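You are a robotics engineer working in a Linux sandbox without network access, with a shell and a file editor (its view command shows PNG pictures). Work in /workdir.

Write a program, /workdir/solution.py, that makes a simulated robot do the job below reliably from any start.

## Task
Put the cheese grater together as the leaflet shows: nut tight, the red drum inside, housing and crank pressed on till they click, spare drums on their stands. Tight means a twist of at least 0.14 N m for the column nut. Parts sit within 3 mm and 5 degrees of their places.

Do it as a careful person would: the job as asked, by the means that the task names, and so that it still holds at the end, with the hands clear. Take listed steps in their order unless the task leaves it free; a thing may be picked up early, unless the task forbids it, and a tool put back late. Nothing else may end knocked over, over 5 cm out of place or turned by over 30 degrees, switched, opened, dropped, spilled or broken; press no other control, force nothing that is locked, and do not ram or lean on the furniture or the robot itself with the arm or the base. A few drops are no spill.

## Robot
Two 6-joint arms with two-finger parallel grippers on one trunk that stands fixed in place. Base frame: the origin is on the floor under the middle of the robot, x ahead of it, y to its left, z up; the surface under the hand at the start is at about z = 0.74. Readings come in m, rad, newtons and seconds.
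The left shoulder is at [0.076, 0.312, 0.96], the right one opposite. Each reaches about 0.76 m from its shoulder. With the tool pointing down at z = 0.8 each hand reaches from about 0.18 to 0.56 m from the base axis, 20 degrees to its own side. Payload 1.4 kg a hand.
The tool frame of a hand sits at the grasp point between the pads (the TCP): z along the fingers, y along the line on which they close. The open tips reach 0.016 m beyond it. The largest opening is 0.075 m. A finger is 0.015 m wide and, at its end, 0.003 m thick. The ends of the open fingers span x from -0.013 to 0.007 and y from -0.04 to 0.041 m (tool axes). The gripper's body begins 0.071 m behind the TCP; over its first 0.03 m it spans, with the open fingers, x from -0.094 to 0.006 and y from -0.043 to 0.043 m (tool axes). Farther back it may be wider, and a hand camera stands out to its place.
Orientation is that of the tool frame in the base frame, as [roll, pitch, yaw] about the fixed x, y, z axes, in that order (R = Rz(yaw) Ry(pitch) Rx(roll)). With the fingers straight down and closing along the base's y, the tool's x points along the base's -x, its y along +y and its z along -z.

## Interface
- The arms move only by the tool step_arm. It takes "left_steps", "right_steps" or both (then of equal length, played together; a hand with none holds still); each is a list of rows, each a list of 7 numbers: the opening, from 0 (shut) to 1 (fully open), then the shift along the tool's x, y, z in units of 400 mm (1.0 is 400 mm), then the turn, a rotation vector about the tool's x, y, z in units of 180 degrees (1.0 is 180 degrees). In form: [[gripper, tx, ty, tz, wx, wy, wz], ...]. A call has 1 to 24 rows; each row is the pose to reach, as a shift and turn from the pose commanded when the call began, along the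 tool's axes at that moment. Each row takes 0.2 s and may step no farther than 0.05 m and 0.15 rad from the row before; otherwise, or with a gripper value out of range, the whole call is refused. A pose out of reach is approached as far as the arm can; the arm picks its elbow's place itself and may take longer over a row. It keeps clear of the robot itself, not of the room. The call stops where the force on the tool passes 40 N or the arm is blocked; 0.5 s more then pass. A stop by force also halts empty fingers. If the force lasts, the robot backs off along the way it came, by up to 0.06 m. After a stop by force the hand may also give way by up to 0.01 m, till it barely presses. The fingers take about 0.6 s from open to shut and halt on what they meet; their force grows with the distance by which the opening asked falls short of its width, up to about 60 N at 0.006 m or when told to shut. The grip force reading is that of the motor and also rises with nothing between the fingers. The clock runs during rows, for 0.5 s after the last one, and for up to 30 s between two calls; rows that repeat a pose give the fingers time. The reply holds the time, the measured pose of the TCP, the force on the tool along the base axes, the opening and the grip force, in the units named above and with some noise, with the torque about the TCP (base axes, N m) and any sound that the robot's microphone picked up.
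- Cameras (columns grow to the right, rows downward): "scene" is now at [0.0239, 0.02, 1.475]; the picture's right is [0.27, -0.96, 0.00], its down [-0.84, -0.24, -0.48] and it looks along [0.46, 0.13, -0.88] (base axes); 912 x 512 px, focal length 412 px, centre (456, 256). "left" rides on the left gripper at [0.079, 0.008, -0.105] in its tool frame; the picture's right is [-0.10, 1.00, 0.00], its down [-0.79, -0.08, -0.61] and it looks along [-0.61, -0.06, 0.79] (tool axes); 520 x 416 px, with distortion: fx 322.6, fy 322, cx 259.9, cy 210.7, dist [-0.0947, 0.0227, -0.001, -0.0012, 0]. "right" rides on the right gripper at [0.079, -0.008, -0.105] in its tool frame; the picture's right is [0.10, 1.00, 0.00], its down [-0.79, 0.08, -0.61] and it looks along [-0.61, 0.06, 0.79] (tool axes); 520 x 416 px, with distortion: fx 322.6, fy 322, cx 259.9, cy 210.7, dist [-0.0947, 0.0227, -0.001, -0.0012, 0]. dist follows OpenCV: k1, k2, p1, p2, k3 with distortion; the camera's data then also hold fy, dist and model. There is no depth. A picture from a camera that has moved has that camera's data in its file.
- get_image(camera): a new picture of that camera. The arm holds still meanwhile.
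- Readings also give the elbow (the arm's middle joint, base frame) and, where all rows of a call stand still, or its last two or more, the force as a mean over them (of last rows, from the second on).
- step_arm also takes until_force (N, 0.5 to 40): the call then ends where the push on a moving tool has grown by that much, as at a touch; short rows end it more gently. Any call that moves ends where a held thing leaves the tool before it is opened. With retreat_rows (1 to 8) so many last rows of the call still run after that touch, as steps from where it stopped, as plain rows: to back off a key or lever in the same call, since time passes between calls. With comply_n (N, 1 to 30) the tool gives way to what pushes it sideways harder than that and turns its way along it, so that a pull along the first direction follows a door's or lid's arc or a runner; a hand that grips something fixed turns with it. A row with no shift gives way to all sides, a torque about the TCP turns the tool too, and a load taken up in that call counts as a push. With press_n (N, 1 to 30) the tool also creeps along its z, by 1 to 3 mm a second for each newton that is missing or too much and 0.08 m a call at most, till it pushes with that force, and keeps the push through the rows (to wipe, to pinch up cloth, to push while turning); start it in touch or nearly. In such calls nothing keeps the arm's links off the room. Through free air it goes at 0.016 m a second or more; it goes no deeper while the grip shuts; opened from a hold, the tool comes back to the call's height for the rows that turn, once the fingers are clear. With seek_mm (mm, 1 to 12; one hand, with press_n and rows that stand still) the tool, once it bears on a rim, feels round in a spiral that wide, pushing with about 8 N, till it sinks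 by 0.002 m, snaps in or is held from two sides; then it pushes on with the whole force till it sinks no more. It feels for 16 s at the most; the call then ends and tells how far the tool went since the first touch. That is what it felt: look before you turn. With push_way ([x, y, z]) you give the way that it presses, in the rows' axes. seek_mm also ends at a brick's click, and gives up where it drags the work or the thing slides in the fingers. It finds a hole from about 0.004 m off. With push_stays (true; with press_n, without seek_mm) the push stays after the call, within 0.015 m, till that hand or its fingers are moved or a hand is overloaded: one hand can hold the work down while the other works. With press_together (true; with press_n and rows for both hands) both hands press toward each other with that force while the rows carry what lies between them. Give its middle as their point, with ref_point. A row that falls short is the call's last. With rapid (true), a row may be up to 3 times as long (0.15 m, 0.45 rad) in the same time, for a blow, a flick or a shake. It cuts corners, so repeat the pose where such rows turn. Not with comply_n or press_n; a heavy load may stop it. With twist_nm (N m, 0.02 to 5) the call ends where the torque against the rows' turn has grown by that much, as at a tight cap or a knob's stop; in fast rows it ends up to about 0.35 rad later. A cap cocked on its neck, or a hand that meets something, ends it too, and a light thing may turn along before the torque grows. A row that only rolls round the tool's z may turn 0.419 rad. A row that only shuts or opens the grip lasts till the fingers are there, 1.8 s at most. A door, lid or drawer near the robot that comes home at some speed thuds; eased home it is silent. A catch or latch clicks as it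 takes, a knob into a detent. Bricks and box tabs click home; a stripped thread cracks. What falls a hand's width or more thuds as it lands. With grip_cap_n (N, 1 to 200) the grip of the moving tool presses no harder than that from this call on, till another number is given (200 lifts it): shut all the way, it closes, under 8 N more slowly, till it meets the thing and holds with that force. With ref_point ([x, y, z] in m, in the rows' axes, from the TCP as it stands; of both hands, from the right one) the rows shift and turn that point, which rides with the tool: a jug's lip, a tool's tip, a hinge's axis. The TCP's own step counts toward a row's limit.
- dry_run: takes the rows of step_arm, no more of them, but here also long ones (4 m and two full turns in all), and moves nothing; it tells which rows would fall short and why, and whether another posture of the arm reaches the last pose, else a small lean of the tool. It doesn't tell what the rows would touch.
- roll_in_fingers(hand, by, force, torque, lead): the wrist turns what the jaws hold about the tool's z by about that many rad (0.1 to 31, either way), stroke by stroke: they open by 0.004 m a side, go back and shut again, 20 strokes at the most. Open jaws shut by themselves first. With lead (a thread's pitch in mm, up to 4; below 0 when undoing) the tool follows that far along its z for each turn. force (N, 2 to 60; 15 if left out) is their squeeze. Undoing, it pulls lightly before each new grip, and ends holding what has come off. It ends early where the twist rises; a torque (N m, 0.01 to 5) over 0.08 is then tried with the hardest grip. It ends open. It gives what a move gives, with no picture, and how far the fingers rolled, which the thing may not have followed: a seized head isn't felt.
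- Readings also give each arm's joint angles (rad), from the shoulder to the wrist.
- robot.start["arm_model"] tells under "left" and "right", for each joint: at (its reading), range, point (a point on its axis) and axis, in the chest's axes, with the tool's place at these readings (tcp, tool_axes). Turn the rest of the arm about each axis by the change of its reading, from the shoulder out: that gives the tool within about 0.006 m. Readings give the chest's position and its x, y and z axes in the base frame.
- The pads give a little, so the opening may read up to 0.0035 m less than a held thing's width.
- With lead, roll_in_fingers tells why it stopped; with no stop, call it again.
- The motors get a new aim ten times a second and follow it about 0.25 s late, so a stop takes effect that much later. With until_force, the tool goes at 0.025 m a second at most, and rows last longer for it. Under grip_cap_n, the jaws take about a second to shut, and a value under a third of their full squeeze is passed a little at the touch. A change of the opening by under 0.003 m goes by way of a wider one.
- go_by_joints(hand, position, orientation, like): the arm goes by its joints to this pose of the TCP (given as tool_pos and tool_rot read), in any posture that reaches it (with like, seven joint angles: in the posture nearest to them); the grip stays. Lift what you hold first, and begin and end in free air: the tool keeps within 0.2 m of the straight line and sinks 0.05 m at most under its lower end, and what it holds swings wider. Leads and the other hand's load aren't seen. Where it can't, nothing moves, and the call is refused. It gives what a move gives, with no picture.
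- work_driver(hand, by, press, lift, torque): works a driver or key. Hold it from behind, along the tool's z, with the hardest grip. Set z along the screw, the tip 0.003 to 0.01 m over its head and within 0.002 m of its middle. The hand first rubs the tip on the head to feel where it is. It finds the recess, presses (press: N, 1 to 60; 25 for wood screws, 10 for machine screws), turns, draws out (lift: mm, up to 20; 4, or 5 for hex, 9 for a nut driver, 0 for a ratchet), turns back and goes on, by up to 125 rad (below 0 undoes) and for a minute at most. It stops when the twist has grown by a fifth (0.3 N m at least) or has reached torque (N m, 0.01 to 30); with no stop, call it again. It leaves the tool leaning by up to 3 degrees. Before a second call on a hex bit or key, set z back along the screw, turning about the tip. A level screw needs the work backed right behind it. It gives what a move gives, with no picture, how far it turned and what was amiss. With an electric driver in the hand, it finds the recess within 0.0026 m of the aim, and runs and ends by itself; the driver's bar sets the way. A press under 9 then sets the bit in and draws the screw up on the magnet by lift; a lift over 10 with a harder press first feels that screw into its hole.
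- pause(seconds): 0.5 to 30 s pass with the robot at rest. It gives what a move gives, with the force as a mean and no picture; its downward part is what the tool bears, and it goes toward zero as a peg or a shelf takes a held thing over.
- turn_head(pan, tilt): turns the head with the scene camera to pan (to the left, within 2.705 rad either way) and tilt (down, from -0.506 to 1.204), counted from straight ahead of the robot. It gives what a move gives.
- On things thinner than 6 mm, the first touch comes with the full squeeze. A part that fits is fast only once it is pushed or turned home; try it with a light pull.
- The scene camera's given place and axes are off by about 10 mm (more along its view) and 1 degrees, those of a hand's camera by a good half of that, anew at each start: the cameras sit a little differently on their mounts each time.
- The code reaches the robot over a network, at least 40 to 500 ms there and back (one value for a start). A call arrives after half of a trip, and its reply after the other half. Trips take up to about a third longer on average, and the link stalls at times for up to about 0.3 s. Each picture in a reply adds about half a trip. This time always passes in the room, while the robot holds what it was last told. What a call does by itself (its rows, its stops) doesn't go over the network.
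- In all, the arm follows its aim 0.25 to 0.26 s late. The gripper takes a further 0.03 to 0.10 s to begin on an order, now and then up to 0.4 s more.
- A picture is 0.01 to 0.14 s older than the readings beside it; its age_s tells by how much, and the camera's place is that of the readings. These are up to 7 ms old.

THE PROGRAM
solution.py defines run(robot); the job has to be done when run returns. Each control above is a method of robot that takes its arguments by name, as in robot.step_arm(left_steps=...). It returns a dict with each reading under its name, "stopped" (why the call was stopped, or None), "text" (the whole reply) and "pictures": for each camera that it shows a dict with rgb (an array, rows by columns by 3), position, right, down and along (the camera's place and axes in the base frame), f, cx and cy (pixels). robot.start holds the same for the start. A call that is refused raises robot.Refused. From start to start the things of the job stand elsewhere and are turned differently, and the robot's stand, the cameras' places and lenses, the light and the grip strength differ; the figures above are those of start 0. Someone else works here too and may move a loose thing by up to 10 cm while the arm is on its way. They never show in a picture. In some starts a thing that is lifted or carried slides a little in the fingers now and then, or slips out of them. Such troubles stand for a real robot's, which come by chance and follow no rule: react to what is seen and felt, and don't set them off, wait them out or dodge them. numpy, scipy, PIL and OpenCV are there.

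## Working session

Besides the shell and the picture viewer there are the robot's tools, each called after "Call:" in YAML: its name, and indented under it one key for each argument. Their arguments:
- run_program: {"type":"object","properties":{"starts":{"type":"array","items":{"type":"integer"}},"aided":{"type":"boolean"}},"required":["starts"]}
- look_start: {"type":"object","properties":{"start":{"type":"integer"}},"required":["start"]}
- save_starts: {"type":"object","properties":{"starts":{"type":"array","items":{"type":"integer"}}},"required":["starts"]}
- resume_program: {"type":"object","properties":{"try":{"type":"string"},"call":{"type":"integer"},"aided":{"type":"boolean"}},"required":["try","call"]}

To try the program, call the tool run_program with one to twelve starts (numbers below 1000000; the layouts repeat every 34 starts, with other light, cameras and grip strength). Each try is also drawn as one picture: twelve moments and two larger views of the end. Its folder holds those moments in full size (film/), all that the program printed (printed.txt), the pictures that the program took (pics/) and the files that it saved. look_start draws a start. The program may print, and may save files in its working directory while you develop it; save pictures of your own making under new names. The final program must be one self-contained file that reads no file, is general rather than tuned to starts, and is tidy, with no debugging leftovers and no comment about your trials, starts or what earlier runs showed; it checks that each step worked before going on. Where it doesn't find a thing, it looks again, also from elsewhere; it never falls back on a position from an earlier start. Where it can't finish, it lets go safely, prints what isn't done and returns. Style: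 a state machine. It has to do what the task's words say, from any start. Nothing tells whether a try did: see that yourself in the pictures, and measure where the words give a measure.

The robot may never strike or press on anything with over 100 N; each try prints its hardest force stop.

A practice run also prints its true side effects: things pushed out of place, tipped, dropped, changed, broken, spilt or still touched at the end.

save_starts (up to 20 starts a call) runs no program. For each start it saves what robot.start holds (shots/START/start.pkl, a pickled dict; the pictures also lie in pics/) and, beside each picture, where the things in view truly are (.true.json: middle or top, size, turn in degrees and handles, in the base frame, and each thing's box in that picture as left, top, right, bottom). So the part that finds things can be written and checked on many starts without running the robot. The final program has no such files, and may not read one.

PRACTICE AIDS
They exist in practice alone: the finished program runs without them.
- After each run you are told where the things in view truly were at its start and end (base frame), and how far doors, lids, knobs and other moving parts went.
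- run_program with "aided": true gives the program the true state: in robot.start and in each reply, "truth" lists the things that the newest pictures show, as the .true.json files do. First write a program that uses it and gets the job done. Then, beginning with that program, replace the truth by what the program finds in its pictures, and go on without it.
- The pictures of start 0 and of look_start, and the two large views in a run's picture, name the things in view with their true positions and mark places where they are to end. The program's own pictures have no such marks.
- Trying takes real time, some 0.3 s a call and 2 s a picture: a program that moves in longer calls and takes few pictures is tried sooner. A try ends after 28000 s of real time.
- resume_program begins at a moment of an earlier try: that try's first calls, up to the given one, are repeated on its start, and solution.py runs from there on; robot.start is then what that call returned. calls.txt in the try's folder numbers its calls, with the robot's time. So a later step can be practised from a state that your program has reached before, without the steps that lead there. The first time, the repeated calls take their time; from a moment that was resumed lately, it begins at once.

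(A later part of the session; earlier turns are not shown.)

```bash
cd /workdir; ls; wc -l src/*.py; cat src/h_world.py
```

```text
dev
pics
runs
shots
solution.py
src
start0
v
   189 src/a_math.py
   133 src/b_shape.py
   160 src/c_view.py
   163 src/d_kit.py
   167 src/e_belief.py
   139 src/f_track.py
   100 src/g_body.py
   366 src/h_world.py
   340 src/i_plan.py
   161 src/j_move.py
   123 src/k_eyes.py
   343 src/l_skill.py
   217 src/m_job.py
  2601 total


# ----------------------------------------------------------------------------
# The room as the cameras show it
# ----------------------------------------------------------------------------

SEARCH_ORDER = ["red drum", "green drum", "blue drum", "pusher", "cup", "nut", "crank", "housing", "column", "chute"]
SLIDE = spread(np.array([1, 1, 0]), np.array([0, 0, 0.4]))
SHOVE = spread(np.array([8, 8, 0]), np.array([0, 0, 6]))
FAINT, PLAIN = 0.62, 0.9


class Thing(Frame):
    """A part or a fixture. It is known once found, with some match, and seated once it has been fitted."""

    def __init__(self, belief, name, kind, colour=PALE):
        super().__init__(belief, None, np.eye(4), spread(0, 0))
        self.name, self.kind, self.colour = name, kind, colour
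        self.known = self.seated = False
        self.match = 0.0

    @property
    def plainly_seen(self):
        return self.known and self.match > PLAIN

    @property
    def middle(self):
        return apply(self.T, self.kind.mesh.middle)


class World:
    """Finds things in pictures and keeps their poses, and the arms' errors, up to date."""

    HAND_ROWS, CLARITY = 336, 0.42
    STEPS = TABLE + np.array([[12], [26]]) * MM

    def __init__(self, start):
        self.belief = Belief()
        self.arms = [Arm(self.belief, hand, start) for hand in HANDS]
        self.head = Camera(self.belief, "scene", None, np.eye(4), spread(0, 0))
        self.base, self.board = Thing(self.belief, "base", BASE, GREY), Thing(self.belief, "board", BOARD)
        self.leaflet, self.deck = Thing(self.belief, "leaflet", LEAFLET), Thing(self.belief, "robot's deck", DECK)
        self.deck.put(None, np.eye(4), spread(3, 0.2))
        self.deck.known = True
        self.table = np.array([[0.12, -0.85], [0.9, 0.85]])
        self.clutter = np.zeros((0, 2))
        self.shaft_turn = 0.0
        self.parts = {name: Thing(self.belief, name, step.kind, step.colour) for name, step in KIT.items()}

    @property
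    def things(self):
        return [t for t in (self.base, self.board, self.leaflet, self.deck, *self.parts.values()) if t.known]

    @property
    def loose(self):
        return [self.parts[name] for name in SEARCH_ORDER if self.parts[name].parent is None]

    def other(self, arm):
        return self.arms[1 - self.arms.index(arm)]

    def support(self, part):
        return self.parts.get(KIT[part.name].support, self.base)

    def seat(self, part):
        """Where a part belongs, in the axes of its support."""
        step = KIT[part.name]
        return inv(KIT[step.support].seat) @ step.seat if step.support in KIT else step.seat

    def home(self, part):
        return self.support(part).T @ self.seat(part)

    def way(self, part):
        return self.base.T[:3, :3] @ KIT[part.name].way

    def nearest_home(self, part):
        """Of the poses in which a part is at its place, the one that is nearest to it."""
        D, fold = inv(self.home(part)) @ part.T, 0 if part.kind is CRANK else part.kind.fold
        roll = np.arctan2(D[1, 0] - D[0, 1], D[0, 0] + D[1, 1])
        return self.home(part) @ pose(R=rot(EZ * (roll - wrap(fold * roll) / fold if fold else roll)))

    def misfit(self, part):
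        """By how many mm and degrees a part is off its place."""
        T = self.nearest_home(part)
        return norm(apply(T, part.kind.mesh.middle) - part.middle) / MM, norm(gap(T, part.T)[3:]) / DEG

    def short(self, part):
        """How far a part has yet to go along its way."""
        return gap(part.T, self.home(part))[:3] @ self.way(part)

    def engaged(self, part):
        """Whether a part has entered its seat."""
        d = gap(part.T, self.nearest_home(part))
        entered = -0.012 < self.short(part) < KIT[part.name].stroke - 2 * MM
        return entered and norm(np.cross(d[:3], self.way(part))) < 5 * MM and norm(d[3:]) < 10 * DEG

    def fix(self, part):
        """From now on a part rides on its support, whose seat places it better than a picture does."""
        support = self.support(part)
        part.put(support, inv(support.T) @ self.nearest_home(part), spread(0.8, 0.5))
        part.seated = True

    def bare(self, pts):
        """How far points on the board are from its blocks and cradles."""
        return cKDTree(self.clutter).query(pts[:, :2])[0] if len(self.clutter) else np.ones(len(pts))

    def aim_head(self, picture):
        axes = np.column_stack([picture["right"], picture["down"], picture["along"]])
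        self.head.local = pose(picture["position"], Rotation.from_matrix(axes).as_matrix())
        self.head.loosen(spread(np.array([7, 7, 14]), 0.8), self.head.T)

    def view(self, camera, picture):
        return View.of(picture, camera, None if camera is self.head else self.HAND_ROWS)

    def screens(self, camera, thing=None):
        """The meshes that may hide a thing from a camera, in that camera's axes."""
        meshes = [(t.kind.mesh, shifted(t.T, -3 * MM * EZ * (t is self.board))) for t in self.things
                  if t is not thing and t.colour != CLEAR]
        meshes += [pair for arm in self.arms for pair in arm.meshes(arm.camera is camera)]
        back = inv(camera.T)
        return [(mesh, back @ T) for mesh, T in meshes]

    def beside(self, pts):
        """How far some points are beside the board and the base, which are the two steps in the ground."""
        return np.array([t.kind.solids[0].beside(apply(inv(t.T), pts)) for t in (self.board, self.base)])

    def ground(self, thing, p):
        """How the ground may bear a thing near a point: pairs of a tilt and the height of its lowest point."""
        if thing.name not in KIT:
            return [(np.eye(3), TABLE + 14 * MM * (thing is self.base))]
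        ring = np.array([rot(EZ * k * np.pi / 12) @ EX for k in range(24)])
        heights = np.where(self.beside(p + thing.kind.mesh.radius * ring) < 0, self.STEPS, TABLE).max(0)
        downhill = (heights.mean() - heights) @ ring
        propped = (rot(16 * DEG * np.cross(EZ, unit(downhill))), heights.min())
        return [(np.eye(3), height) for height in np.unique(heights)] + [propped] * (norm(downhill) > MM)

    def off_ground(self, thing, T):
        """How far a part in some pose would reach into the ground or float above it."""
        if thing.name not in KIT:
            return 0.0
        pts = apply(T, thing.kind.mesh.vertices)
        return abs(min(pts[:, 2].min() - TABLE, np.maximum(self.beside(pts), pts[:, 2] - self.STEPS).min()))

    def unlikely(self, thing, T):
        return 0.1 * ramp(self.off_ground(thing, T), 3 * MM, 10 * MM)

    def land(self, view, part):
        """Moves a part along the line of sight, which a far view leaves in doubt, till it rests on the ground."""
        shifts = np.linspace(-0.025, 0.025, 34)[:, None] * unit(part.middle - view.T[:3, 3])
        part.local = shifted(part.T, min(shifts, key=lambda d: self.off_ground(part, shifted(part.T, d)) + 0.1 * norm(d)))

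    def fit(self, view, thing, mover, slack):
        A, J = thing.seen_from(view.camera)
        J = np.vstack([J, self.belief.rows(view.camera.lens.slot)])
        doubt = self.belief.doubt(J) + J[:, mover.slot] @ slack @ J[:, mover.slot].T
        return Fit(view, thing.kind, A, doubt, self.screens(view.camera, thing)), J

    def likeness(self, view, colour):
        """How much each pixel looks like a colour, from 0 to 1."""
        light, red, yellow = view.colours()
        if colour not in (PALE, CLEAR, DARK):
            return np.exp(-0.5 * (((red - colour[0]) / colour[2]) ** 2 + ((yellow - colour[1]) / colour[3]) ** 2))
        plain = ramp(red, -0.4, -0.3) * ramp(np.abs(yellow - 1.8 * red), 0.4, 0.25)
        if colour == DARK:
            return plain * ramp(light, -0.45, -0.85) * ramp(red, 0.12, 0.02)
        if colour == PALE:
            return plain * ramp(red, -0.02, -0.08) * ramp(light, -1.3, -0.8)
        return plain * ramp(red + 0.08 * self.over_board(view, 0.012), 0.065, 0.03) * ramp(red, -0.18, -0.12)

    def over_board(self, view, margin):
        back = inv(self.board.T)
        return view.mask(TABLE + 0.02, lambda p: BOARD.solids[0].beside(apply(back, p)) < margin).astype(np.float32)

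    def merit(self, view, thing, fit):
        """How well a fit shows a thing, by its edges and its colour; 0 if it is not to be believed."""
        if not fit.telling or fit.surprise() > 40:
            return 0.0
        uv = [] if thing.colour in (PALE, CLEAR, GREY) else paint_pixels(view, thing.kind, fit.A, fit.screens)
        paint = sample(self.likeness(view, thing.colour), uv).mean() if len(uv) > 5 else 1.0
        return fit.quality * (1 + 0.5 * paint) * (fit.quality > self.CLARITY + 0.18 * (paint < 0.15))

    def track(self, view, thing, motions=(), about=None, mover=None):
        """Learns from a thing where it is expected, or where one of some unseen motions has taken it.

        The motions are its own, or those of a mover that it rides on.
        True: seen; False: not there; None: out of sight.
        """
        mover = mover or thing
        slacks = [spread(0, 0)] + [mover.slack(motion, about) for motion in motions]
        fits = [self.fit(view, thing, mover, slack) for slack in slacks]
        merits = np.array([self.merit(view, thing, fit) for fit, _ in fits])
        if not merits.any():
            return False if fits[0][0].telling else None
        best = np.argmax(merits - 0.075 * np.arange(len(fits)))
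        fit, J = fits[best]
        before = view.camera.lens.error
        self.belief.cov[mover.slot, mover.slot] += slacks[best]
        self.belief.learn(J, *fit.evidence())
        change = view.camera.lens.error - before
        view.focal, view.centre = view.focal + change[0], view.centre + change[1:]
        return True

    def missing(self, view, thing):
        """Whether a view shows that a thing is not where it is expected."""
        fit = self.fit(view, thing, thing, spread(1, 1))[0]
        return fit.telling and not self.merit(view, thing, fit)

    def track_base(self, view):
        """Follows the base, which slides when pushed, by its own edges or else by its column's."""
        base, column, slides = self.base, self.parts["column"], [9 * SLIDE, 120 * SLIDE]
        seen = self.track(view, base, slides, base.T)
        if not seen and column.seated:
            seen = self.track(view, column, slides, base.T, base) or seen
        return seen

    def track_fitted(self, view, part):
        """Follows a part that has been let go of near its seat, into which it may have dropped."""
        motions = [spread(3, 3), spread(8, 8)]
        if self.track(view, part, motions, pose(part.middle)):
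            return True
        T = self.nearest_home(part)
        fit = Fit(view, part.kind, inv(view.T) @ T, spread(1, 1), self.screens(view.camera, part))
        if self.merit(view, part, fit) < 0.8:
            return False
        part.local = T
        return self.track(view, part, motions, pose(part.middle))

    def shaft_vote(self, view):
        """What a view tells of the red drum's hexagon: a complex number whose angle is six times its turn."""
        drum = self.parts["red drum"]
        T = inv(view.T) @ pose(drum.T[:3, 3], frame_z(drum.T[:3, 2], self.home(drum)[:3, 0]))
        turns, screens = np.arange(12) * np.pi / 36, self.screens(view.camera, drum)
        fits = [Fit(view, SHAFT, T @ pose(R=rot(EZ * turn)), spread(0.6, 0), screens) for turn in turns]
        return np.mean([fit.quality for fit in fits] * np.exp(6j * turns))

    def follow_crank(self, view):
        """Once on its shaft, the crank swings down by its own weight; this finds how far it has got."""
        crank = self.parts["crank"]
        fall = np.arctan2(-crank.T[2, 1], -crank.T[2, 0])
        if abs(fall) < 10 * DEG or not self.engaged(crank) or any(arm.load is crank for arm in self.arms):
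            return
        A, screens = inv(view.T) @ crank.T, self.screens(view.camera, crank)
        doubt = both(A) @ spread(1.5, np.array([1, 1, 5])) @ both(A).T
        rolls = [pose(R=rot(EZ * roll)) for roll in np.sign(fall) * np.arange(0, abs(fall) + 0.4, 0.2)]
        fits = [Fit(view, CRANK, A @ roll, doubt, screens) for roll in rolls]
        crank.local = crank.local @ rolls[np.argmax([max(fit.quality - 0.35, 0) * fit.contour.count for fit in fits])]
        crank.loosen(spread(0, 5 * EZ), crank.T)

    def balance(self, view):
        """Takes the board's wood as this camera's reference for colours."""
        grid = np.stack(np.meshgrid(np.linspace(-0.41, 0.41, 50), np.linspace(-0.15, 0.14, 20), 0.012), -1)
        pts = apply(inv(view.T) @ self.board.T, grid.reshape(-1, 3))
        pts = pts[view.shows(view.project(pts)) & (pts[:, 2] > 0)]
        for mesh, T in self.screens(view.camera, self.board):
            pts = pts[~mesh.hides(T, pts)]
        if len(pts) > 60:
            view.camera.cast = np.median(sample(view.tone, view.project(pts)), 0)

    def open_ground(self, view, thing, near=None, reach=0.0):
        """Mask of the pixels in which a thing that lies on the table could show."""
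        low, high = self.table.copy()
        if self.board.known:
            (low if thing is self.leaflet else high)[0] = self.board.T[0, 3] + (0.15 if thing is self.leaflet else 0.25)
        mask = view.mask(TABLE + 0.03, lambda p: ((p[..., :2] > low - 0.02) & (p[..., :2] < high)).all(-1))
        if near is not None:
            mask &= view.mask(near[2], lambda p: np.linalg.norm(p - near, axis=2) < reach + 1.5 * thing.kind.mesh.radius)
        for mesh, T in self.screens(view.camera, thing):
            if mesh is not BOARD.mesh and (mesh is not BASE.mesh or thing.colour == PALE):
                corners = apply(T, mesh.vertices)[mesh.triangles]
                for triangle in np.round(view.project(corners[corners[..., 2].min(1) > 0.01])).astype(np.int32):
                    cv2.fillConvexPoly(mask, triangle, 0)
        return mask

    def sightings(self, view, thing, near=None, reach=0.0):
        """Scored poses of a thing lying on the table, from patches of its colour and from its outline."""
        kind = thing.kind
        far = norm(near - view.T[:3, 3]) if near is not None else 1.2 * (view.T[2, 3] - TABLE)
        radius = kind.mesh.radius * view.focal[0] / far
        n = int(np.clip(round(radius / 28), 1, 4))
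        view, radius = view.shrunk(n), radius / n
        like = self.likeness(view, thing.colour) * self.open_ground(view, thing, near, reach)
        if thing.name in KIT and near is None:
            like = like * (0.4 + 0.6 * self.over_board(view, 0.08))
        patches = cv2.GaussianBlur(like, (0, 0), 0.35 * radius) - 0.8 * cv2.GaussianBlur(like, (0, 0), radius)
        peaks, weakest = [] if near is None else [view.pixel(near)], max(0.04, 0.25 * patches.max())
        while len(peaks) < 5 and patches.max() > weakest and (near is None or reach):
            peaks.append(np.array(cv2.minMaxLoc(patches)[3]))
            cv2.circle(patches, peaks[-1].tolist(), int(0.9 * radius), 0, -1)
        screens, back, found = self.screens(view.camera, thing), inv(view.T), []
        shifts = square(int(0.75 * radius) + 2, 2)
        ways = [R for R in kind.ways_to_lie() if thing.name in KIT or R[0, 1] > 0.6]
        for peak in peaks:
            for (tilt, floor), R in product(self.ground(thing, view.on_plane(peak, TABLE + 0.03)), ways):
                R = tilt @ R
                height = apply(kind.laid(R, EZ, floor), kind.mesh.middle)[2]
                A = back @ kind.laid(R, view.on_plane(peak, height), floor)
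                contour, paint = Contour(view, kind, A, screens, 70), paint_pixels(view, kind, A, screens)[:60]
                if contour.count >= 8 and len(paint) >= 5:
                    score = view.match(*contour.pixels(A), shifts) + 0.5 * sample(like, paint + shifts[:, None]).mean(1)
                    T = kind.laid(R, view.on_plane(peak + shifts[score.argmax()], height), floor)
                    found.append((score.max() * min(1, 0.6 + 0.6 * contour.share) - self.unlikely(thing, T), T))
        return sorted(found, key=lambda pair: -pair[0]), view, like

    def resting_doubt(self, thing, T):
        """How freely a thing may lie, about its middle: on the base or near a step it may be propped up."""
        ground = self.ground(thing, apply(T, thing.kind.mesh.middle))
        if len(ground) > 1 or ground[0][1] > TABLE + 0.02:
            return spread(np.array([7, 7, 6]), np.array([10, 10, 7]))
        slack = 2.0 if thing.name in KIT else 0.0
        return spread(np.array([6, 6, slack]), np.array([slack, slack, 6]))

    def find(self, view, thing, near=None, reach=0.0, least=FAINT):
        """Searches a picture, anywhere or near a point, for a thing that lies on the table and matches so well at least."""
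        found, small, like = self.sightings(view, thing, near, reach)
        screens, best = self.screens(view.camera, thing), (least, None)
        for T in [T for _, T in found[:8]] + [thing.T] * thing.known:
            middle = apply(T, thing.kind.mesh.middle)
            to_camera = both(view.T).T @ carry(T[:3, 3] - middle)
            doubt = to_camera @ self.resting_doubt(thing, T) @ to_camera.T
            fit = Fit(view, thing.kind, inv(view.T) @ T, doubt, screens)
            paint = paint_pixels(small, thing.kind, fit.A, screens)
            if fit.visible and len(paint) >= 5 and fit.quality > self.CLARITY:
                score = (fit.quality + 0.6 * sample(like, paint).mean()) * min(1, 0.6 + 0.6 * fit.contour.share)
                T = view.T @ fit.A
                usual = T[2, :3] @ thing.kind.rests[0][2] > 0.9
                best = max(best, (score + 0.04 * usual - self.unlikely(thing, T), T), key=lambda pair: pair[0])
        if best[1] is None:
            return False
        thing.put(view.camera, inv(view.T) @ best[1], spread(0, 0))
        thing.ride_on(None)
        thing.loosen(self.resting_doubt(thing, thing.T), pose(thing.middle))
        thing.known, thing.match = True, best[0]
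        self.track(view, thing)
        if view.camera is self.head and thing.name in KIT:
            self.land(view, thing)
        return True

    def find_table(self, view):
        """Finds the corners of the reddish table top around the board."""
        light, red, yellow = view.colours()
        board = self.over_board(view, 0.02).astype(np.uint8)
        wood = ((red > 0.11) & (red < 0.35) & (yellow > 0.1) & (light > -0.55)).astype(np.uint8)
        labels = cv2.connectedComponents(cv2.morphologyEx(wood | board, cv2.MORPH_OPEN, np.ones((7, 7))))[1]
        top = view.on_plane(np.argwhere(labels == np.median(labels[board > 0]))[::20, ::-1], TABLE)
        self.table = np.percentile(top[:, :2], [0.2, 99.8], axis=0)

    def find_base(self, view, near=None):
        """Finds the base, which fixes the room's level."""
        base = self.base
        if not self.find(view, base, near, 0.12, (FAINT + PLAIN) / 2):
            return False
        base.put(None, BASE.laid(frame_z(EZ, base.T[:3, 0]), base.middle, TABLE + 14 * MM), 9 * SHOVE)
        return self.track(view, base)

    def find_fixtures(self, view):
        """Finds the base, then the board under it, the table and the leaflet."""
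        rows = view.tone[view.size[1] // 4:3 * view.size[1] // 4].reshape(-1, 3)
        view.camera.cast = np.array([np.percentile(rows[:, 0], 85), 0.27, 0.49])
        found = self.find_base(view)
        self.board.put(self.base, pose([0, -0.055, -0.012]), spread(4 * (EX + EY), 0.3 * EZ))
        self.base.known = self.board.known = bool(found and self.track(view, self.board, [spread(45 * (EX + EY), EZ)], self.board.T))
        if self.base.known:
            self.board.ride_on(None)
            self.balance(view)
            self.find_table(view)
            self.find(view, self.leaflet)
        return self.base.known
```

```bash
cd /workdir; cat src/m_job.py src/k_eyes.py
```

```text
# ----------------------------------------------------------------------------
# The job
# ----------------------------------------------------------------------------

class Job:
    """The state machine. Each state is a method that returns the next one, or None at the end."""

    MOST_MISHAPS, MOST_REVIEWS = 7, 3

    def __init__(self, robot):
        self.world = World(robot.start)
        self.planner = Planner(self.world)
        self.driver = Driver(robot, self.world, self.planner)
        self.eyes = Eyes(robot, self.world, self.planner, self.driver)
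        self.fitter = Fitter(self.world, self.planner, self.driver, self.eyes)
        self.part = self.transfer = self.joint = None
        self.mishaps = self.reviews = 0
        self.shunned, self.tight = [], False

    def step(self, state):
        try:
            return state()
        except (Mishap, np.linalg.LinAlgError) as mishap:
            return self.retry(self.recover, mishap)

    def retry(self, state, trouble):
        print(f"Trouble: {trouble}.")
        self.mishaps += 1
        return state if self.mishaps <= self.MOST_MISHAPS else self.finish

    def survey(self):
        """Finds the base and the parts with the head's camera."""
        self.driver.park()
        for pan, tilt in ((0.0, 1.1), (0.25, 0.95), (-0.25, 0.95), (0.0, 1.2)):
            self.eyes.turn_head(pan, tilt)
            view = self.eyes.look(self.world.head)
            if self.world.find_fixtures(view):
                self.eyes.survey_parts(view)
                return self.calibrate
        raise Mishap("the base is nowhere to be seen")

    def calibrate(self):
        world = self.world
        for arm in world.arms:
            self.driver.rest(world.other(arm))
            self.eyes.calibrate(arm)
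        self.eyes.sweep(world.loose)
        world.clutter = np.array([world.parts[name].middle[:2] for name in ("red drum", "crank")])
        return self.choose

    def choose(self):
        """Takes up the leaflet's next step."""
        self.part = next((part for part in self.world.parts.values() if not part.seated), None)
        self.mishaps, self.shunned, self.driver.latched = 0, [], False
        if self.part is None:
            return self.review
        return self.inspect if self.part.known and self.eyes.all_in_place() else self.search

    def search(self):
        """Looks for the part with the head, and then with the hands: where it seems to be, where it was, all over."""
        part = self.part
        last = [np.r_[part.middle[:2], TABLE + 0.03]] if part.match else []
        self.eyes.survey_parts(self.eyes.overview())
        if self.mishaps:
            part.match = min(part.match, FAINT)
        self.eyes.sweep([part], [part.middle] * part.known + last)
        if not part.known:
            raise Mishap(f"the {part.name} is nowhere to be seen")
        return self.inspect

    def inspect(self):
        """Sees from close by how the part lies."""
        world, part = self.world, self.part
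        if part.kind is CRANK:
            self.eyes.read_shaft()
        view = self.eyes.look_at(self.eyes.nearer_arm(part.middle), part.middle, 0.14 + 1.6 * part.kind.mesh.radius,
                                 lambda sight: 4 * np.abs(sight[:, 2] + 0.78), [part])
        if view is not None:
            if not (world.find(view, part, part.middle) or world.find(view, part, part.middle, 0.12, PLAIN)):
                part.known = False
                raise Mishap(f"the {part.name} is not where it was")
            self.eyes.take_stock(view, [other for other in world.loose if other is not part])
        return self.plan

    def plan(self):
        self.transfer = self.planner.transfer(self.part, self.shunned)
        if self.transfer is None or len(self.shunned) > 2 * self.MOST_MISHAPS:
            raise Mishap(f"no hand can take the {self.part.name} to its place")
        return self.pick

    def pick(self):
        self.driver.rest(self.world.other(self.transfer.arm))
        if not self.fitter.approach(self.part, self.transfer):
            raise Mishap(f"the {self.part.name} is not where it was")
        self.shunned.append((self.transfer.arm, self.transfer.family))
        self.fitter.grasp(self.part, self.transfer)
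        return self.carry

    def carry(self):
        """Takes the part to its seat, or to a stopover from which it can be taken there."""
        world, part, arm, target = self.world, self.part, self.transfer.arm, self.transfer.target
        joint = CrankJoint if part.kind is CRANK else Joint
        if world.engaged(part):
            self.joint = joint(self.fitter, arm, world.nearest_home(part))
            return self.fit
        self.fitter.lift(arm)
        for _ in range(2 * target.seat):
            goal = self.planner.placing(arm, self.planner.seats(part))
            if goal is not None:
                self.joint = joint(self.fitter, arm, shifted(goal, KIT[part.name].short * world.way(part)))
                if self.joint.bring():
                    return self.fit
        self.joint = None
        self.fitter.set_down(arm, None if target.seat else target)
        return self.inspect

    def fit(self):
        self.joint.fit()
        self.joint = None
        return self.last_touch(self.verify)

    def last_touch(self, otherwise):
        """The state that takes the part home once the hand has let go of it, if it needs one."""
        return {"nut": self.tighten, "red drum": self.push_home}.get(self.part.name, otherwise)

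    def tighten(self):
        wrench = Wrench(self.fitter, self.part)
        wrench.tighten()
        self.tight = True
        self.fitter.back_off(wrench.arm)
        return self.verify

    def push_home(self):
        prop = Prop(self.fitter, self.world.arms[0])
        prop.bring()
        prop.push(Prop.LIGHT + min(self.mishaps, 3))
        prop.leave()
        self.part.local = self.world.nearest_home(self.part)
        self.part.loosen(spread(np.array([0.5, 0.5, 2]), 0.5), self.part.T)
        return self.verify

    def is_home(self):
        step, (shift, turn) = KIT[self.part.name], self.world.misfit(self.part)
        if self.part.kind is NUT:
            return self.tight and shift < 2.6 and self.world.short(self.part) < Wrench.PROUD
        return shift < 2.6 and turn < (2.5 if step.rub else 4) and (self.driver.latched or not step.catch)

    def verify(self):
        """Looks, from several sides if need be, whether the part is at its place."""
        world, part, arm, seen = self.world, self.part, self.transfer.arm, False
        for attempt in range(3):
            view = self.eyes.look_again(arm, part) if attempt else self.eyes.look(arm.camera)
            if view is not None and world.track_fitted(view, part):
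                seen = True
                if self.is_home():
                    world.fix(part)
                    return self.choose
        if not seen:
            part.known = False
            raise Mishap(f"the {part.name} is not seen at its place")
        nearly = world.engaged(part) and world.misfit(part)[0] < 20
        return self.retry(self.last_touch(self.plan) if nearly else self.plan, f"the {part.name} is not home")

    def review(self):
        """Clears the hands away and checks that the parts which merely stand there still do."""
        world, view = self.world, self.eyes.overview()
        self.reviews += 1
        for part in (world.parts[name] for name in ("green drum", "blue drum", "pusher", "cup")):
            if self.reviews < self.MOST_REVIEWS and world.track(view, part, [spread(2, 1)], pose(part.middle)) is False:
                self.part, part.seated = part, False
                part.ride_on(None)
                return self.verify
        return self.finish

    def free_hands(self):
        """A part that is held is left in its seat if it has entered that, and else put down."""
        joint, self.joint = self.joint, None
        for arm in sorted(self.world.arms, key=lambda arm: arm.load is None):
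            if arm.load is not None:
                self.driver.grip(arm, 0.0)
            if arm.holding and not (joint and joint.entered()):
                if joint and joint.near():
                    joint.withdraw()
                if self.eyes.base_lost:
                    self.eyes.overview()
                self.fitter.set_down(arm)
            elif arm.load is not None or arm.opening == 0 or self.planner.hemmed_in(arm):
                self.fitter.let_go(arm)

    def recover(self):
        world, part = self.world, self.part
        self.free_hands()
        if part is None:
            return self.calibrate if world.base.known else self.survey
        if self.eyes.base_lost:
            self.eyes.overview()
        if part.known and world.misfit(part)[0] < KIT[part.name].stroke / MM + 8:
            return self.verify
        return self.search

    def finish(self):
        for step in (self.free_hands, self.driver.park):
            try:
                step()
            except Mishap as mishap:
                print(f"Trouble: {mishap}.")
        missing = [part.name for part in self.world.parts.values() if not part.seated]
        print("Not done: " + ", ".join(missing) + "." if missing else "The grater is assembled.")


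def run(robot):
    job = Job(robot)
    state = job.survey
    while state is not None:
        state = job.step(state)


# ----------------------------------------------------------------------------
# Looking
# ----------------------------------------------------------------------------

class Eyes:
    """Takes pictures, moving the head or a hand to do so, and learns from them."""

    def __init__(self, robot, world, planner, driver):
        self.robot, self.world, self.planner, self.driver = robot, world, planner, driver
        self.head_moved, self.base_lost = True, False

    def turn_head(self, pan, tilt):
        self.driver.call("turn_head", pan=pan, tilt=tilt)
        self.head_moved = True

    def look(self, camera):
        """A new view, with the camera placed by the fixed things in it."""
        world = self.world
        picture = self.robot.get_image(camera=camera.name)["pictures"][camera.name]
        if camera is world.head and self.head_moved:
            world.aim_head(picture)
            self.head_moved = False
        view = world.view(camera, picture)
        if camera is world.head:
            world.track(view, world.deck)
        if world.base.known:
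            self.follow_base(view)
            world.track(view, world.board)
            world.balance(view)
            world.follow_crank(view)
            for part in world.parts.values():
                if part.seated:
                    world.track(view, part)
        return view

    def follow_base(self, view):
        """Where a view misses the base, the head looks for it; work on it cannot go on if it has been moved far."""
        world, before = self.world, self.world.base.middle
        self.base_lost = world.track_base(view) is False
        if self.base_lost and view.camera is world.head:
            self.base_lost = not world.find_base(view, before)
        elif self.base_lost:
            self.look(world.head)
            if self.base_lost or norm(world.base.middle - before) > 0.015:
                raise Mishap("the base is not where it was")
            world.track_base(view)

    def overview(self):
        """Clears the arms away and looks with the head."""
        self.driver.park()
        return self.look(self.world.head)

    def look_at(self, arm, point, far=0.2, prefer=None, subject=()):
        """Takes an arm's camera to where it sees a point, and looks; None if there is no such place."""
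        for q in self.planner.viewpoints(arm, point, far, prefer, subject)[:4]:
            if self.planner.path(arm, q, OPEN) is not None:
                self.driver.travel(arm, q, OPEN)
                return self.look(arm.camera)
        return None

    def look_again(self, arm, part):
        """Looks at a part from another side than the arm's camera is on."""
        last = unit(part.middle - arm.camera.T[:3, 3])
        return self.look_at(arm, part.middle, 0.2, lambda sight: 6 * np.abs(sight @ last - 0.5), [part, self.world.support(part)])

    def all_in_place(self):
        """Whether the head sees the base and the loose parts, as far as they are in sight, where they were."""
        world, view = self.world, self.look(self.world.head)
        return not self.base_lost and not any(world.missing(view, part) for part in world.loose if part.known)

    def survey_parts(self, view):
        """Checks the loose parts in the head's view, and searches it for those that are not where they were."""
        world = self.world
        for part in [part for part in world.loose if not part.known or world.missing(view, part)]:
            part.known = part.known and world.find(view, part, part.middle, 0.12)
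            if not part.plainly_seen:
                world.find(view, part, least=part.match if part.known else FAINT)

    def take_stock(self, view, parts):
        """Sees from a hand's view how some loose parts lie, as far as they are in sight."""
        for part in parts:
            if part.known and self.world.track(view, part) is False:
                self.world.find(view, part, part.middle, 0.12, PLAIN)

    def sweep(self, wanted, first=()):
        """Looks at some points, and then along the table, with the hands till each wanted part is plainly seen."""
        spots = [(x, -0.04, 0.03) for x in (0.15, 0.36, 0.0, -0.15, -0.36, -0.52, 0.52)]
        for point in [*first, *apply(self.world.board.T, spots)]:
            wanted = [part for part in wanted if not part.plainly_seen]
            if not wanted:
                return
            view = self.look_at(self.nearer_arm(point), point, 0.3, lambda sight: 4 * np.abs(sight[:, 2] + 0.85))
            if view is not None:
                self.take_stock(view, self.world.loose)
                for part in wanted:
                    self.world.find(view, part, least=part.match if part.known else FAINT)

    def read_shaft(self):
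        """Looks at the red drum's shaft from two sides to see how its hexagon is turned."""
        world, votes = self.world, 0
        drum, (left, right) = world.parts["red drum"], world.arms
        self.driver.rest(left)
        for side in (-EZ, unit(EX - 0.5 * EZ)):
            wanted = unit(0.7 * side - drum.T[:3, 2])
            view = self.look_at(right, apply(drum.T, SHAFT.mesh.middle), 0.13,
                                lambda sight: 8 * np.linalg.norm(sight - wanted, axis=1), [drum, world.support(drum)])
            votes += 0 if view is None else world.shaft_vote(view)
        world.shaft_turn = np.angle(votes) / 6

    def nearer_arm(self, point):
        """The arm that is nearer to a point; the other one makes way."""
        arm = min(self.world.arms, key=lambda arm: norm(arm.chain.points[0] - point))
        self.driver.rest(self.world.other(arm))
        return arm

    def calibrate(self, arm):
        """Looks at the base from several sides, which tells where the hand and its camera truly are."""
        base, inward = self.world.base, -np.sign(arm.chain.points[0, 1])
        for far, heading, dip in ((0.3, 40, 60), (0.22, 10, 40), (0.2, 85, 45), (0.18, 45, 75)):
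            wanted = rot(EZ * inward * heading * DEG) @ rot(EY * dip * DEG) @ EX
            self.look_at(arm, base.middle, far, lambda sight: 6 * np.linalg.norm(sight - wanted, axis=1), [base])
```

```bash
cd /workdir; cat src/l_skill.py
```

```text
# ----------------------------------------------------------------------------
# Handling the parts
# ----------------------------------------------------------------------------

class Fitter:
    """Picks parts up, carries them and fits them."""

    def __init__(self, world, planner, driver, eyes):
        self.world, self.planner, self.driver, self.eyes = world, planner, driver, eyes

    def approach(self, part, transfer):
        """Brings the open hand before its grasp. True if the part still lies there."""
        arm, T = transfer.arm, part.T @ transfer.grasp
        self.driver.travel(arm, arm.tool.joints_for(shifted(T, 0.05 * way_out(T))), opening_for(transfer.width))
        part.loosen(spread(1, 1), pose(part.middle))
        seen = self.world.track(self.eyes.look(arm.camera), part, [SHOVE], pose(part.middle))
        moved = gap(T, part.T @ transfer.grasp)
        return seen and norm(moved[:3]) < 8 * MM and norm(moved[3:]) < 8 * DEG

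    def grasp(self, part, transfer):
        arm, T = transfer.arm, part.T @ transfer.grasp
        self.driver.settle(arm, T, 2 * MM)
        self.driver.grip(arm, 0.0)
        if not max(transfer.width - 6.5 * MM, 0.4 * transfer.width) < arm.width < transfer.width + 3.5 * MM:
            raise Mishap(f"the fingers closed to {arm.width / MM:.0f} mm on the {part.name}")
        self.take_in_hand(arm, part, transfer.grasp)

    def lift(self, arm):
        self.driver.glide(arm, line(arm.tool.T, shifted(arm.tool.T, 0.04 * EZ), 12 * MM))
        self.see_load(arm)

    def take_in_hand(self, arm, part, grasp):
        """Lets a part ride on the hand, centred and squared by the pads."""
        arm.load, arm.load_width = part, arm.width
        part.ride_on(arm.tool)
        part.loosen(spread(np.array([1, 3, 1]), np.array([2, 1.5, 3])), arm.tool.T)
        J = carry(-part.local[:3, 3]) @ self.world.belief.rows(part.slot)
        H = np.linalg.inv(spread(np.array([20, 0.4, 20]), np.array([0.6, 20, 1.5])))
        self.world.belief.learn(J, H, H @ gap(part.local @ grasp, np.eye(4)))

    def follow_load(self, arm):
        """Checks that a part is still in the hand, and looks how it sits there. False if it does not show."""
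        part = arm.load
        if not arm.holding:
            raise Mishap(f"the {part.name} slipped out of the fingers")
        slips = [spread(slip * np.array([1, 0.1, 1]), slip * np.array([0.1, 1.2, 0.1])) for slip in (0.5, 3, 8)]
        part.loosen(slips[0], arm.tool.T)
        return self.world.track(self.eyes.look(arm.camera), part, slips[1:], arm.tool.T) is not False

    def see_load(self, arm):
        if not self.follow_load(arm):
            raise Mishap(f"the {arm.load.name} is not seen in the hand")

    def let_go(self, arm):
        """Opens the fingers and draws the hand back."""
        if arm.load is not None:
            arm.load.ride_on(None)
            arm.load.loosen(spread(1.5, 1.5), pose(arm.load.middle))
            arm.load = None
        if arm.opening == 0:
            self.driver.grip(arm, float(opening_for(arm.width)))
        self.back_off(arm)

    def back_off(self, arm):
        poses = line(arm.tool.T, shifted(arm.tool.T, 0.045 * way_out(arm.tool.T)), 12 * MM)
        self.driver.glide(arm, poses[:max(1, np.cumprod(arm.solve(np.array(poses))[1] > 0).sum())])

    def set_down(self, arm, station=None):
        """Puts a part down on the board, at a station if it can be left there, or else wherever it can."""
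        part, planner = arm.load, self.planner
        T = planner.placing(arm, [station]) if station else None
        for any_way_up in (False, True):
            T = planner.placing(arm, planner.stopovers(part, any_way_up)) if T is None else T
        if T is None:
            raise Mishap(f"there is no place to put the {part.name} down")
        self.driver.travel(arm, arm.tool.joints_for(shifted(T, 0.03 * EZ) @ inv(part.local)))
        self.follow_load(arm)
        self.driver.settle(arm, shifted(T, 4 * MM * EZ) @ inv(part.local), 2 * MM)
        self.driver.glide(arm, line(arm.tool.T, shifted(T, -2 * MM * EZ) @ inv(part.local), 3 * MM))
        self.let_go(arm)


class Prop:
    """A hand whose fingertips bear on the rim of the drum in the housing."""

    OPENING, LIGHT = 48 * MM, 1.5

    def __init__(self, fitter, arm):
        self.fitter, self.driver, self.world, self.arm = fitter, fitter.driver, fitter.world, arm
        self.drum = self.world.parts["red drum"]
        self.bearing = fitter.planner.bearing(arm, self.drum)
        if self.bearing is None:
            raise Mishap(f"the {arm.hand} hand has no room behind the drum")

    def hand_at(self, away):
        return self.drum.T @ shifted(self.bearing, -away * EZ)

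    def bring(self):
        self.driver.travel(self.arm, self.arm.tool.joints_for(self.hand_at(20 * MM)), self.OPENING)
        self.world.track(self.fitter.eyes.look(self.arm.camera), self.drum)
        self.driver.settle(self.arm, self.hand_at(6 * MM), 2 * MM, 5 * MM)

    def aims(self, forces):
        """Commands that push the drum towards its seat with each of some forces in turn."""
        seated = self.hand_at(-self.world.short(self.drum))
        return self.driver.aims(self.arm, [seated] * len(forces), np.outer(forces, self.drum.T[:3, 2]))

    def push(self, force):
        self.driver.play({self.arm: list(np.linspace(self.arm.aim, self.aims([force])[0], 8)[1:])})

    def leave(self):
        self.driver.glide(self.arm, line(self.arm.tool.T, self.hand_at(25 * MM), 8 * MM))


class Joint:
    """A part in a hand on its way into its seat."""

    MOST_DABS = 18

    def __init__(self, fitter, arm, goal):
        self.fitter, self.driver, self.world, self.arm, self.part = fitter, fitter.driver, fitter.world, arm, arm.load
        self.step, self.support = KIT[self.part.name], self.world.support(self.part)
        self.way, self.goal = self.world.way(self.part), inv(self.support.T) @ goal

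    def hand_at(self, height, aside=0.0):
        """The pose of the hand that has the part so far short of its seat."""
        return shifted(self.support.T @ self.goal, aside - height * self.way) @ inv(self.part.local)

    def height(self):
        """How far the part is short of its seat."""
        return gap(self.part.T, self.support.T @ self.goal)[:3] @ self.way

    def aside(self, misses):
        """A place on a spiral across the way in."""
        return (misses > 2) * (0.9 + 0.1 * misses) * MM * frame_z(self.way) @ rot(EZ * 2.4 * misses) @ EX

    def near(self):
        return norm(gap(self.part.T, self.support.T @ self.goal)[:3]) < self.step.stroke + self.step.hover

    def entered(self):
        """Whether the part is so far in that it stays there by itself."""
        return self.driver.latched or self.world.engaged(self.part) and self.height() < 0.4 * self.step.stroke + self.step.short

    def withdraw(self):
        self.driver.relax(self.arm)
        way = (self.height() - self.step.stroke - self.step.hover) * self.way
        self.driver.glide(self.arm, line(self.arm.tool.T, shifted(self.arm.tool.T, way), 5 * MM))

    def bring(self):
        """Carries the part to the start of its way in. False if it has turned in the fingers meanwhile."""
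        T = self.hand_at(self.step.stroke + self.step.hover)
        self.driver.travel(self.arm, self.arm.tool.joints_for(T))
        self.fitter.see_load(self.arm)
        return norm(gap(T, self.hand_at(0))[3:]) < 4 * DEG

    def watch(self):
        """Has the other hand's camera look at the joint from another side than this hand's does."""
        point = (self.support.T @ self.goal)[:3, 3] - self.step.stroke * self.way
        own = unit(np.cross(point - self.arm.camera.T[:3, 3], self.way))
        fingers = self.arm.tool.T[:3, 2]
        view = self.fitter.eyes.look_at(self.world.other(self.arm), point, 0.2,
                                        lambda sight: 5 * np.abs(np.abs(sight @ own) - 0.8) + 2 * sight @ fingers,
                                        [self.support, self.part])
        if view is not None:
            self.world.track(view, self.part)

    def advance(self, height, aside=0.0):
        start = self.height()
        heights = np.r_[np.linspace(start, height, 2 + int(abs(height - start) / (3 * MM))), height]
        self.driver.glide(self.arm, [self.hand_at(h, aside) for h in heights])
        self.world.base.loosen(0.1 * SLIDE, self.world.base.T)

    def insert(self):
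        """Feeds the part in by short dabs; where it is held up, it is dabbed around that place."""
        step = self.step
        level, end, misses = min(step.stroke, self.height() + 3 * MM), step.short + step.catch + 2.2 * MM, 0
        while level > end:
            if misses > self.MOST_DABS:
                raise Mishap(f"the {self.part.name} does not go in")
            aside = self.aside(misses)
            if level == step.stroke:
                self.driver.settle(self.arm, self.hand_at(level + 4 * MM, aside), step=5 * MM)
            elif misses:
                self.advance(level + 4 * MM, aside)
            if misses % 2 == 0 and (misses or level == step.stroke):
                self.fitter.see_load(self.arm)
            if misses % 6 == 2:
                self.watch()
            self.advance(max(level - 12 * MM, step.short - 4 * MM), aside)
            height = self.height()
            level, misses = (height, 0) if height < max(level - 5 * MM, end) else (level, misses + 1)
            if misses and height < step.slide:
                return

    def aims(self, forces, rolls=0.0):
        """Commands that push the part along its way with each of some forces, and roll it about that way."""
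        T, axle = self.hand_at(self.height()), (self.support.T @ self.goal)[:3, 3]
        poses = [turned(T, roll * self.way, axle) for roll in np.broadcast_to(rolls, len(forces))]
        return {self.arm: self.driver.aims(self.arm, poses, np.outer(forces, self.way))}

    def push(self, forces, rolls=0.0):
        self.driver.play(self.aims(np.array(forces, float), rolls))

    def press(self):
        """Presses the part on, harder and harder, till it clicks; if it stays silent, a light pull tries it."""
        for force in range(6, 25, 4):
            self.push([force - 3, force - 1, force])
            if self.driver.latched:
                break
        self.push([force / 2, 0])
        if not self.driver.latched:
            self.push([-1.5, -3, -3])
            self.driver.latched = self.height() < 4 * MM
        self.driver.relax(self.arm)
        if not self.driver.latched:
            raise Mishap(f"the {self.part.name} does not click")

    def rub(self):
        """Moves the part round in small circles under a light push, so that it settles into a shallow seat."""
        radii = self.step.rub * np.r_[0.5, np.ones(9), np.linspace(0.8, 0, 5)]
        circle = [radius * frame_z(self.way) @ rot(EZ * 0.8 * k) @ EX for k, radius in enumerate(radii)]
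        self.driver.glide(self.arm, [self.hand_at(-4 * MM, aside) for aside in circle])
        self.world.base.loosen(SLIDE, self.world.base.T)

    def fit(self):
        self.insert()
        if self.step.rub:
            self.rub()
        if self.step.catch:
            self.press()
        self.fitter.let_go(self.arm)


class CrankJoint(Joint):
    """The crank on its way onto the shaft, while the other hand keeps the drum from giving way."""

    MOST_DABS, ON = 12, 6.5 * MM

    def __init__(self, fitter, arm, goal):
        super().__init__(fitter, arm, goal)
        self.prop = None

    def aims(self, forces, rolls=0.0):
        return {**super().aims(forces, rolls), self.prop.arm: self.prop.aims(forces.clip(0) + Prop.LIGHT)}

    def leeway(self, most):
        """How far, up to some angle, the hand has room to roll the crank about the shaft."""
        arm, rolls = self.arm, np.linspace(0, most, 9)
        axle = (self.support.T @ self.goal)[:3, 3]
        T = np.array([turned(self.hand_at(5 * MM), roll * self.way, axle) for roll in rolls[1:]])
        q, room = arm.solve(T)
        clear = Obstacles.around(self.world, arm).clearance(*arm.beads(T, q, arm.width))
        return rolls[np.cumprod((room > 0.02) & (clear > -2 * MM)).sum()]

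    def worm_on(self, most):
        """Rocks the crank on the end of the shaft till the hexagons mate. True if they do."""
        roll = 0.0
        self.push([1, 2, 3, 3])
        for way in (1, -1):
            if self.height() > self.ON:
                last, roll = roll, self.leeway(way * most)
                rolls = np.linspace(last, roll, 2 + int(abs(roll - last) / (3 * DEG)))
                self.push(np.full(len(rolls), 3), rolls)
        if self.height() <= self.ON:
            self.goal = self.goal @ pose(R=rot(-EZ * roll))
        return self.height() <= self.ON

    def insert(self):
        for misses in range(self.MOST_DABS):
            if self.height() > self.ON:
                self.driver.settle(self.arm, self.hand_at(self.step.stroke + 5 * MM, self.aside(misses)), step=5 * MM)
                self.fitter.see_load(self.arm)
                self.advance(self.step.stroke - 3 * MM, self.aside(misses))
            if self.worm_on((12 + 18 * (misses % 2)) * DEG):
                return
            self.push([1.5, 0])
        raise Mishap("the crank does not go on")

    def fit(self):
        self.prop = Prop(self.fitter, self.world.other(self.arm))
        self.prop.bring()
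        self.prop.push(Prop.LIGHT)
        super().fit()
        self.prop.leave()


class Wrench:
    """A hand that turns the nut in strokes. Its squeeze is such that it slips once the nut is tight."""

    SQUEEZE, TIGHT, MOST_TURNS, PROUD = 34, 0.21, 10, 1.5 * MM

    def __init__(self, fitter, nut):
        self.fitter, self.driver, self.world, self.nut = fitter, fitter.driver, fitter.world, nut
        self.arm, self.poses = fitter.planner.stroke(nut)
        if self.arm is None:
            raise Mishap("no hand has room to turn the nut")

    def path(self):
        count = len(self.poses)
        return self.world.base.T @ self.poses[np.r_[0:count - 1:2, count - 1]]

    def stands_proud(self):
        """Looks whether the nut is still above its seat, as far as that can be seen from here."""
        world, nut = self.world, self.nut
        nut.put(world.base, shifted(world.seat(nut), 3 * MM * EZ), spread(np.array([0.3, 0.3, 4]), 0.3))
        seen = world.track(self.fitter.eyes.look(self.arm.camera), nut)
        nut.ride_on(None)
        return seen and world.short(nut) > self.PROUD

    def stroke(self, rows=None):
        """Grips, turns, opens and turns back. Gives the torque at the end of the turn."""
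        arm, driver, path = self.arm, self.driver, self.path()[:rows]
        try:
            driver.grip(arm, 0.0, self.SQUEEZE, path[1:], -1.0 * EZ)
            twist = arm.twist
        except Slip:
            twist = self.TIGHT
        if arm.width < 20 * MM:
            raise Mishap("the fingers do not find the nut on its stud")
        if twist >= self.TIGHT:
            driver.relax(arm)
        driver.grip(arm, NUT_OPENING, then=path[-2::-1])
        self.world.base.loosen(0.2 * SLIDE, self.world.base.T)
        driver.learn_drag(arm, arm.tool.joints_for(path[0]), 0.5)
        return twist

    def tighten(self):
        arm, driver, above = self.arm, self.driver, shifted(self.path(), 0.035 * way_out(self.path()))
        entry = arm.solve(above)[1].argmax()
        driver.rest(self.world.other(arm))
        driver.travel(arm, arm.tool.joints_for(above[entry]), NUT_OPENING)
        self.stands_proud()
        driver.settle(arm, self.path()[entry], 2 * MM)
        driver.glide(arm, self.path()[entry::-1])
        per_turn = 2 * np.pi / norm(gap(self.poses[0], self.poses[-1])[3:])
        for count in range(1, int(self.MOST_TURNS * per_turn)):
            firm = self.stroke() >= self.TIGHT
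            proud = (firm or count % min(int(per_turn), 8) == 0) and self.stands_proud()
            if firm and not proud and np.median([self.stroke(5) for _ in range(3)]) >= self.TIGHT:
                return
        raise Mishap("the nut does not get tight")
```

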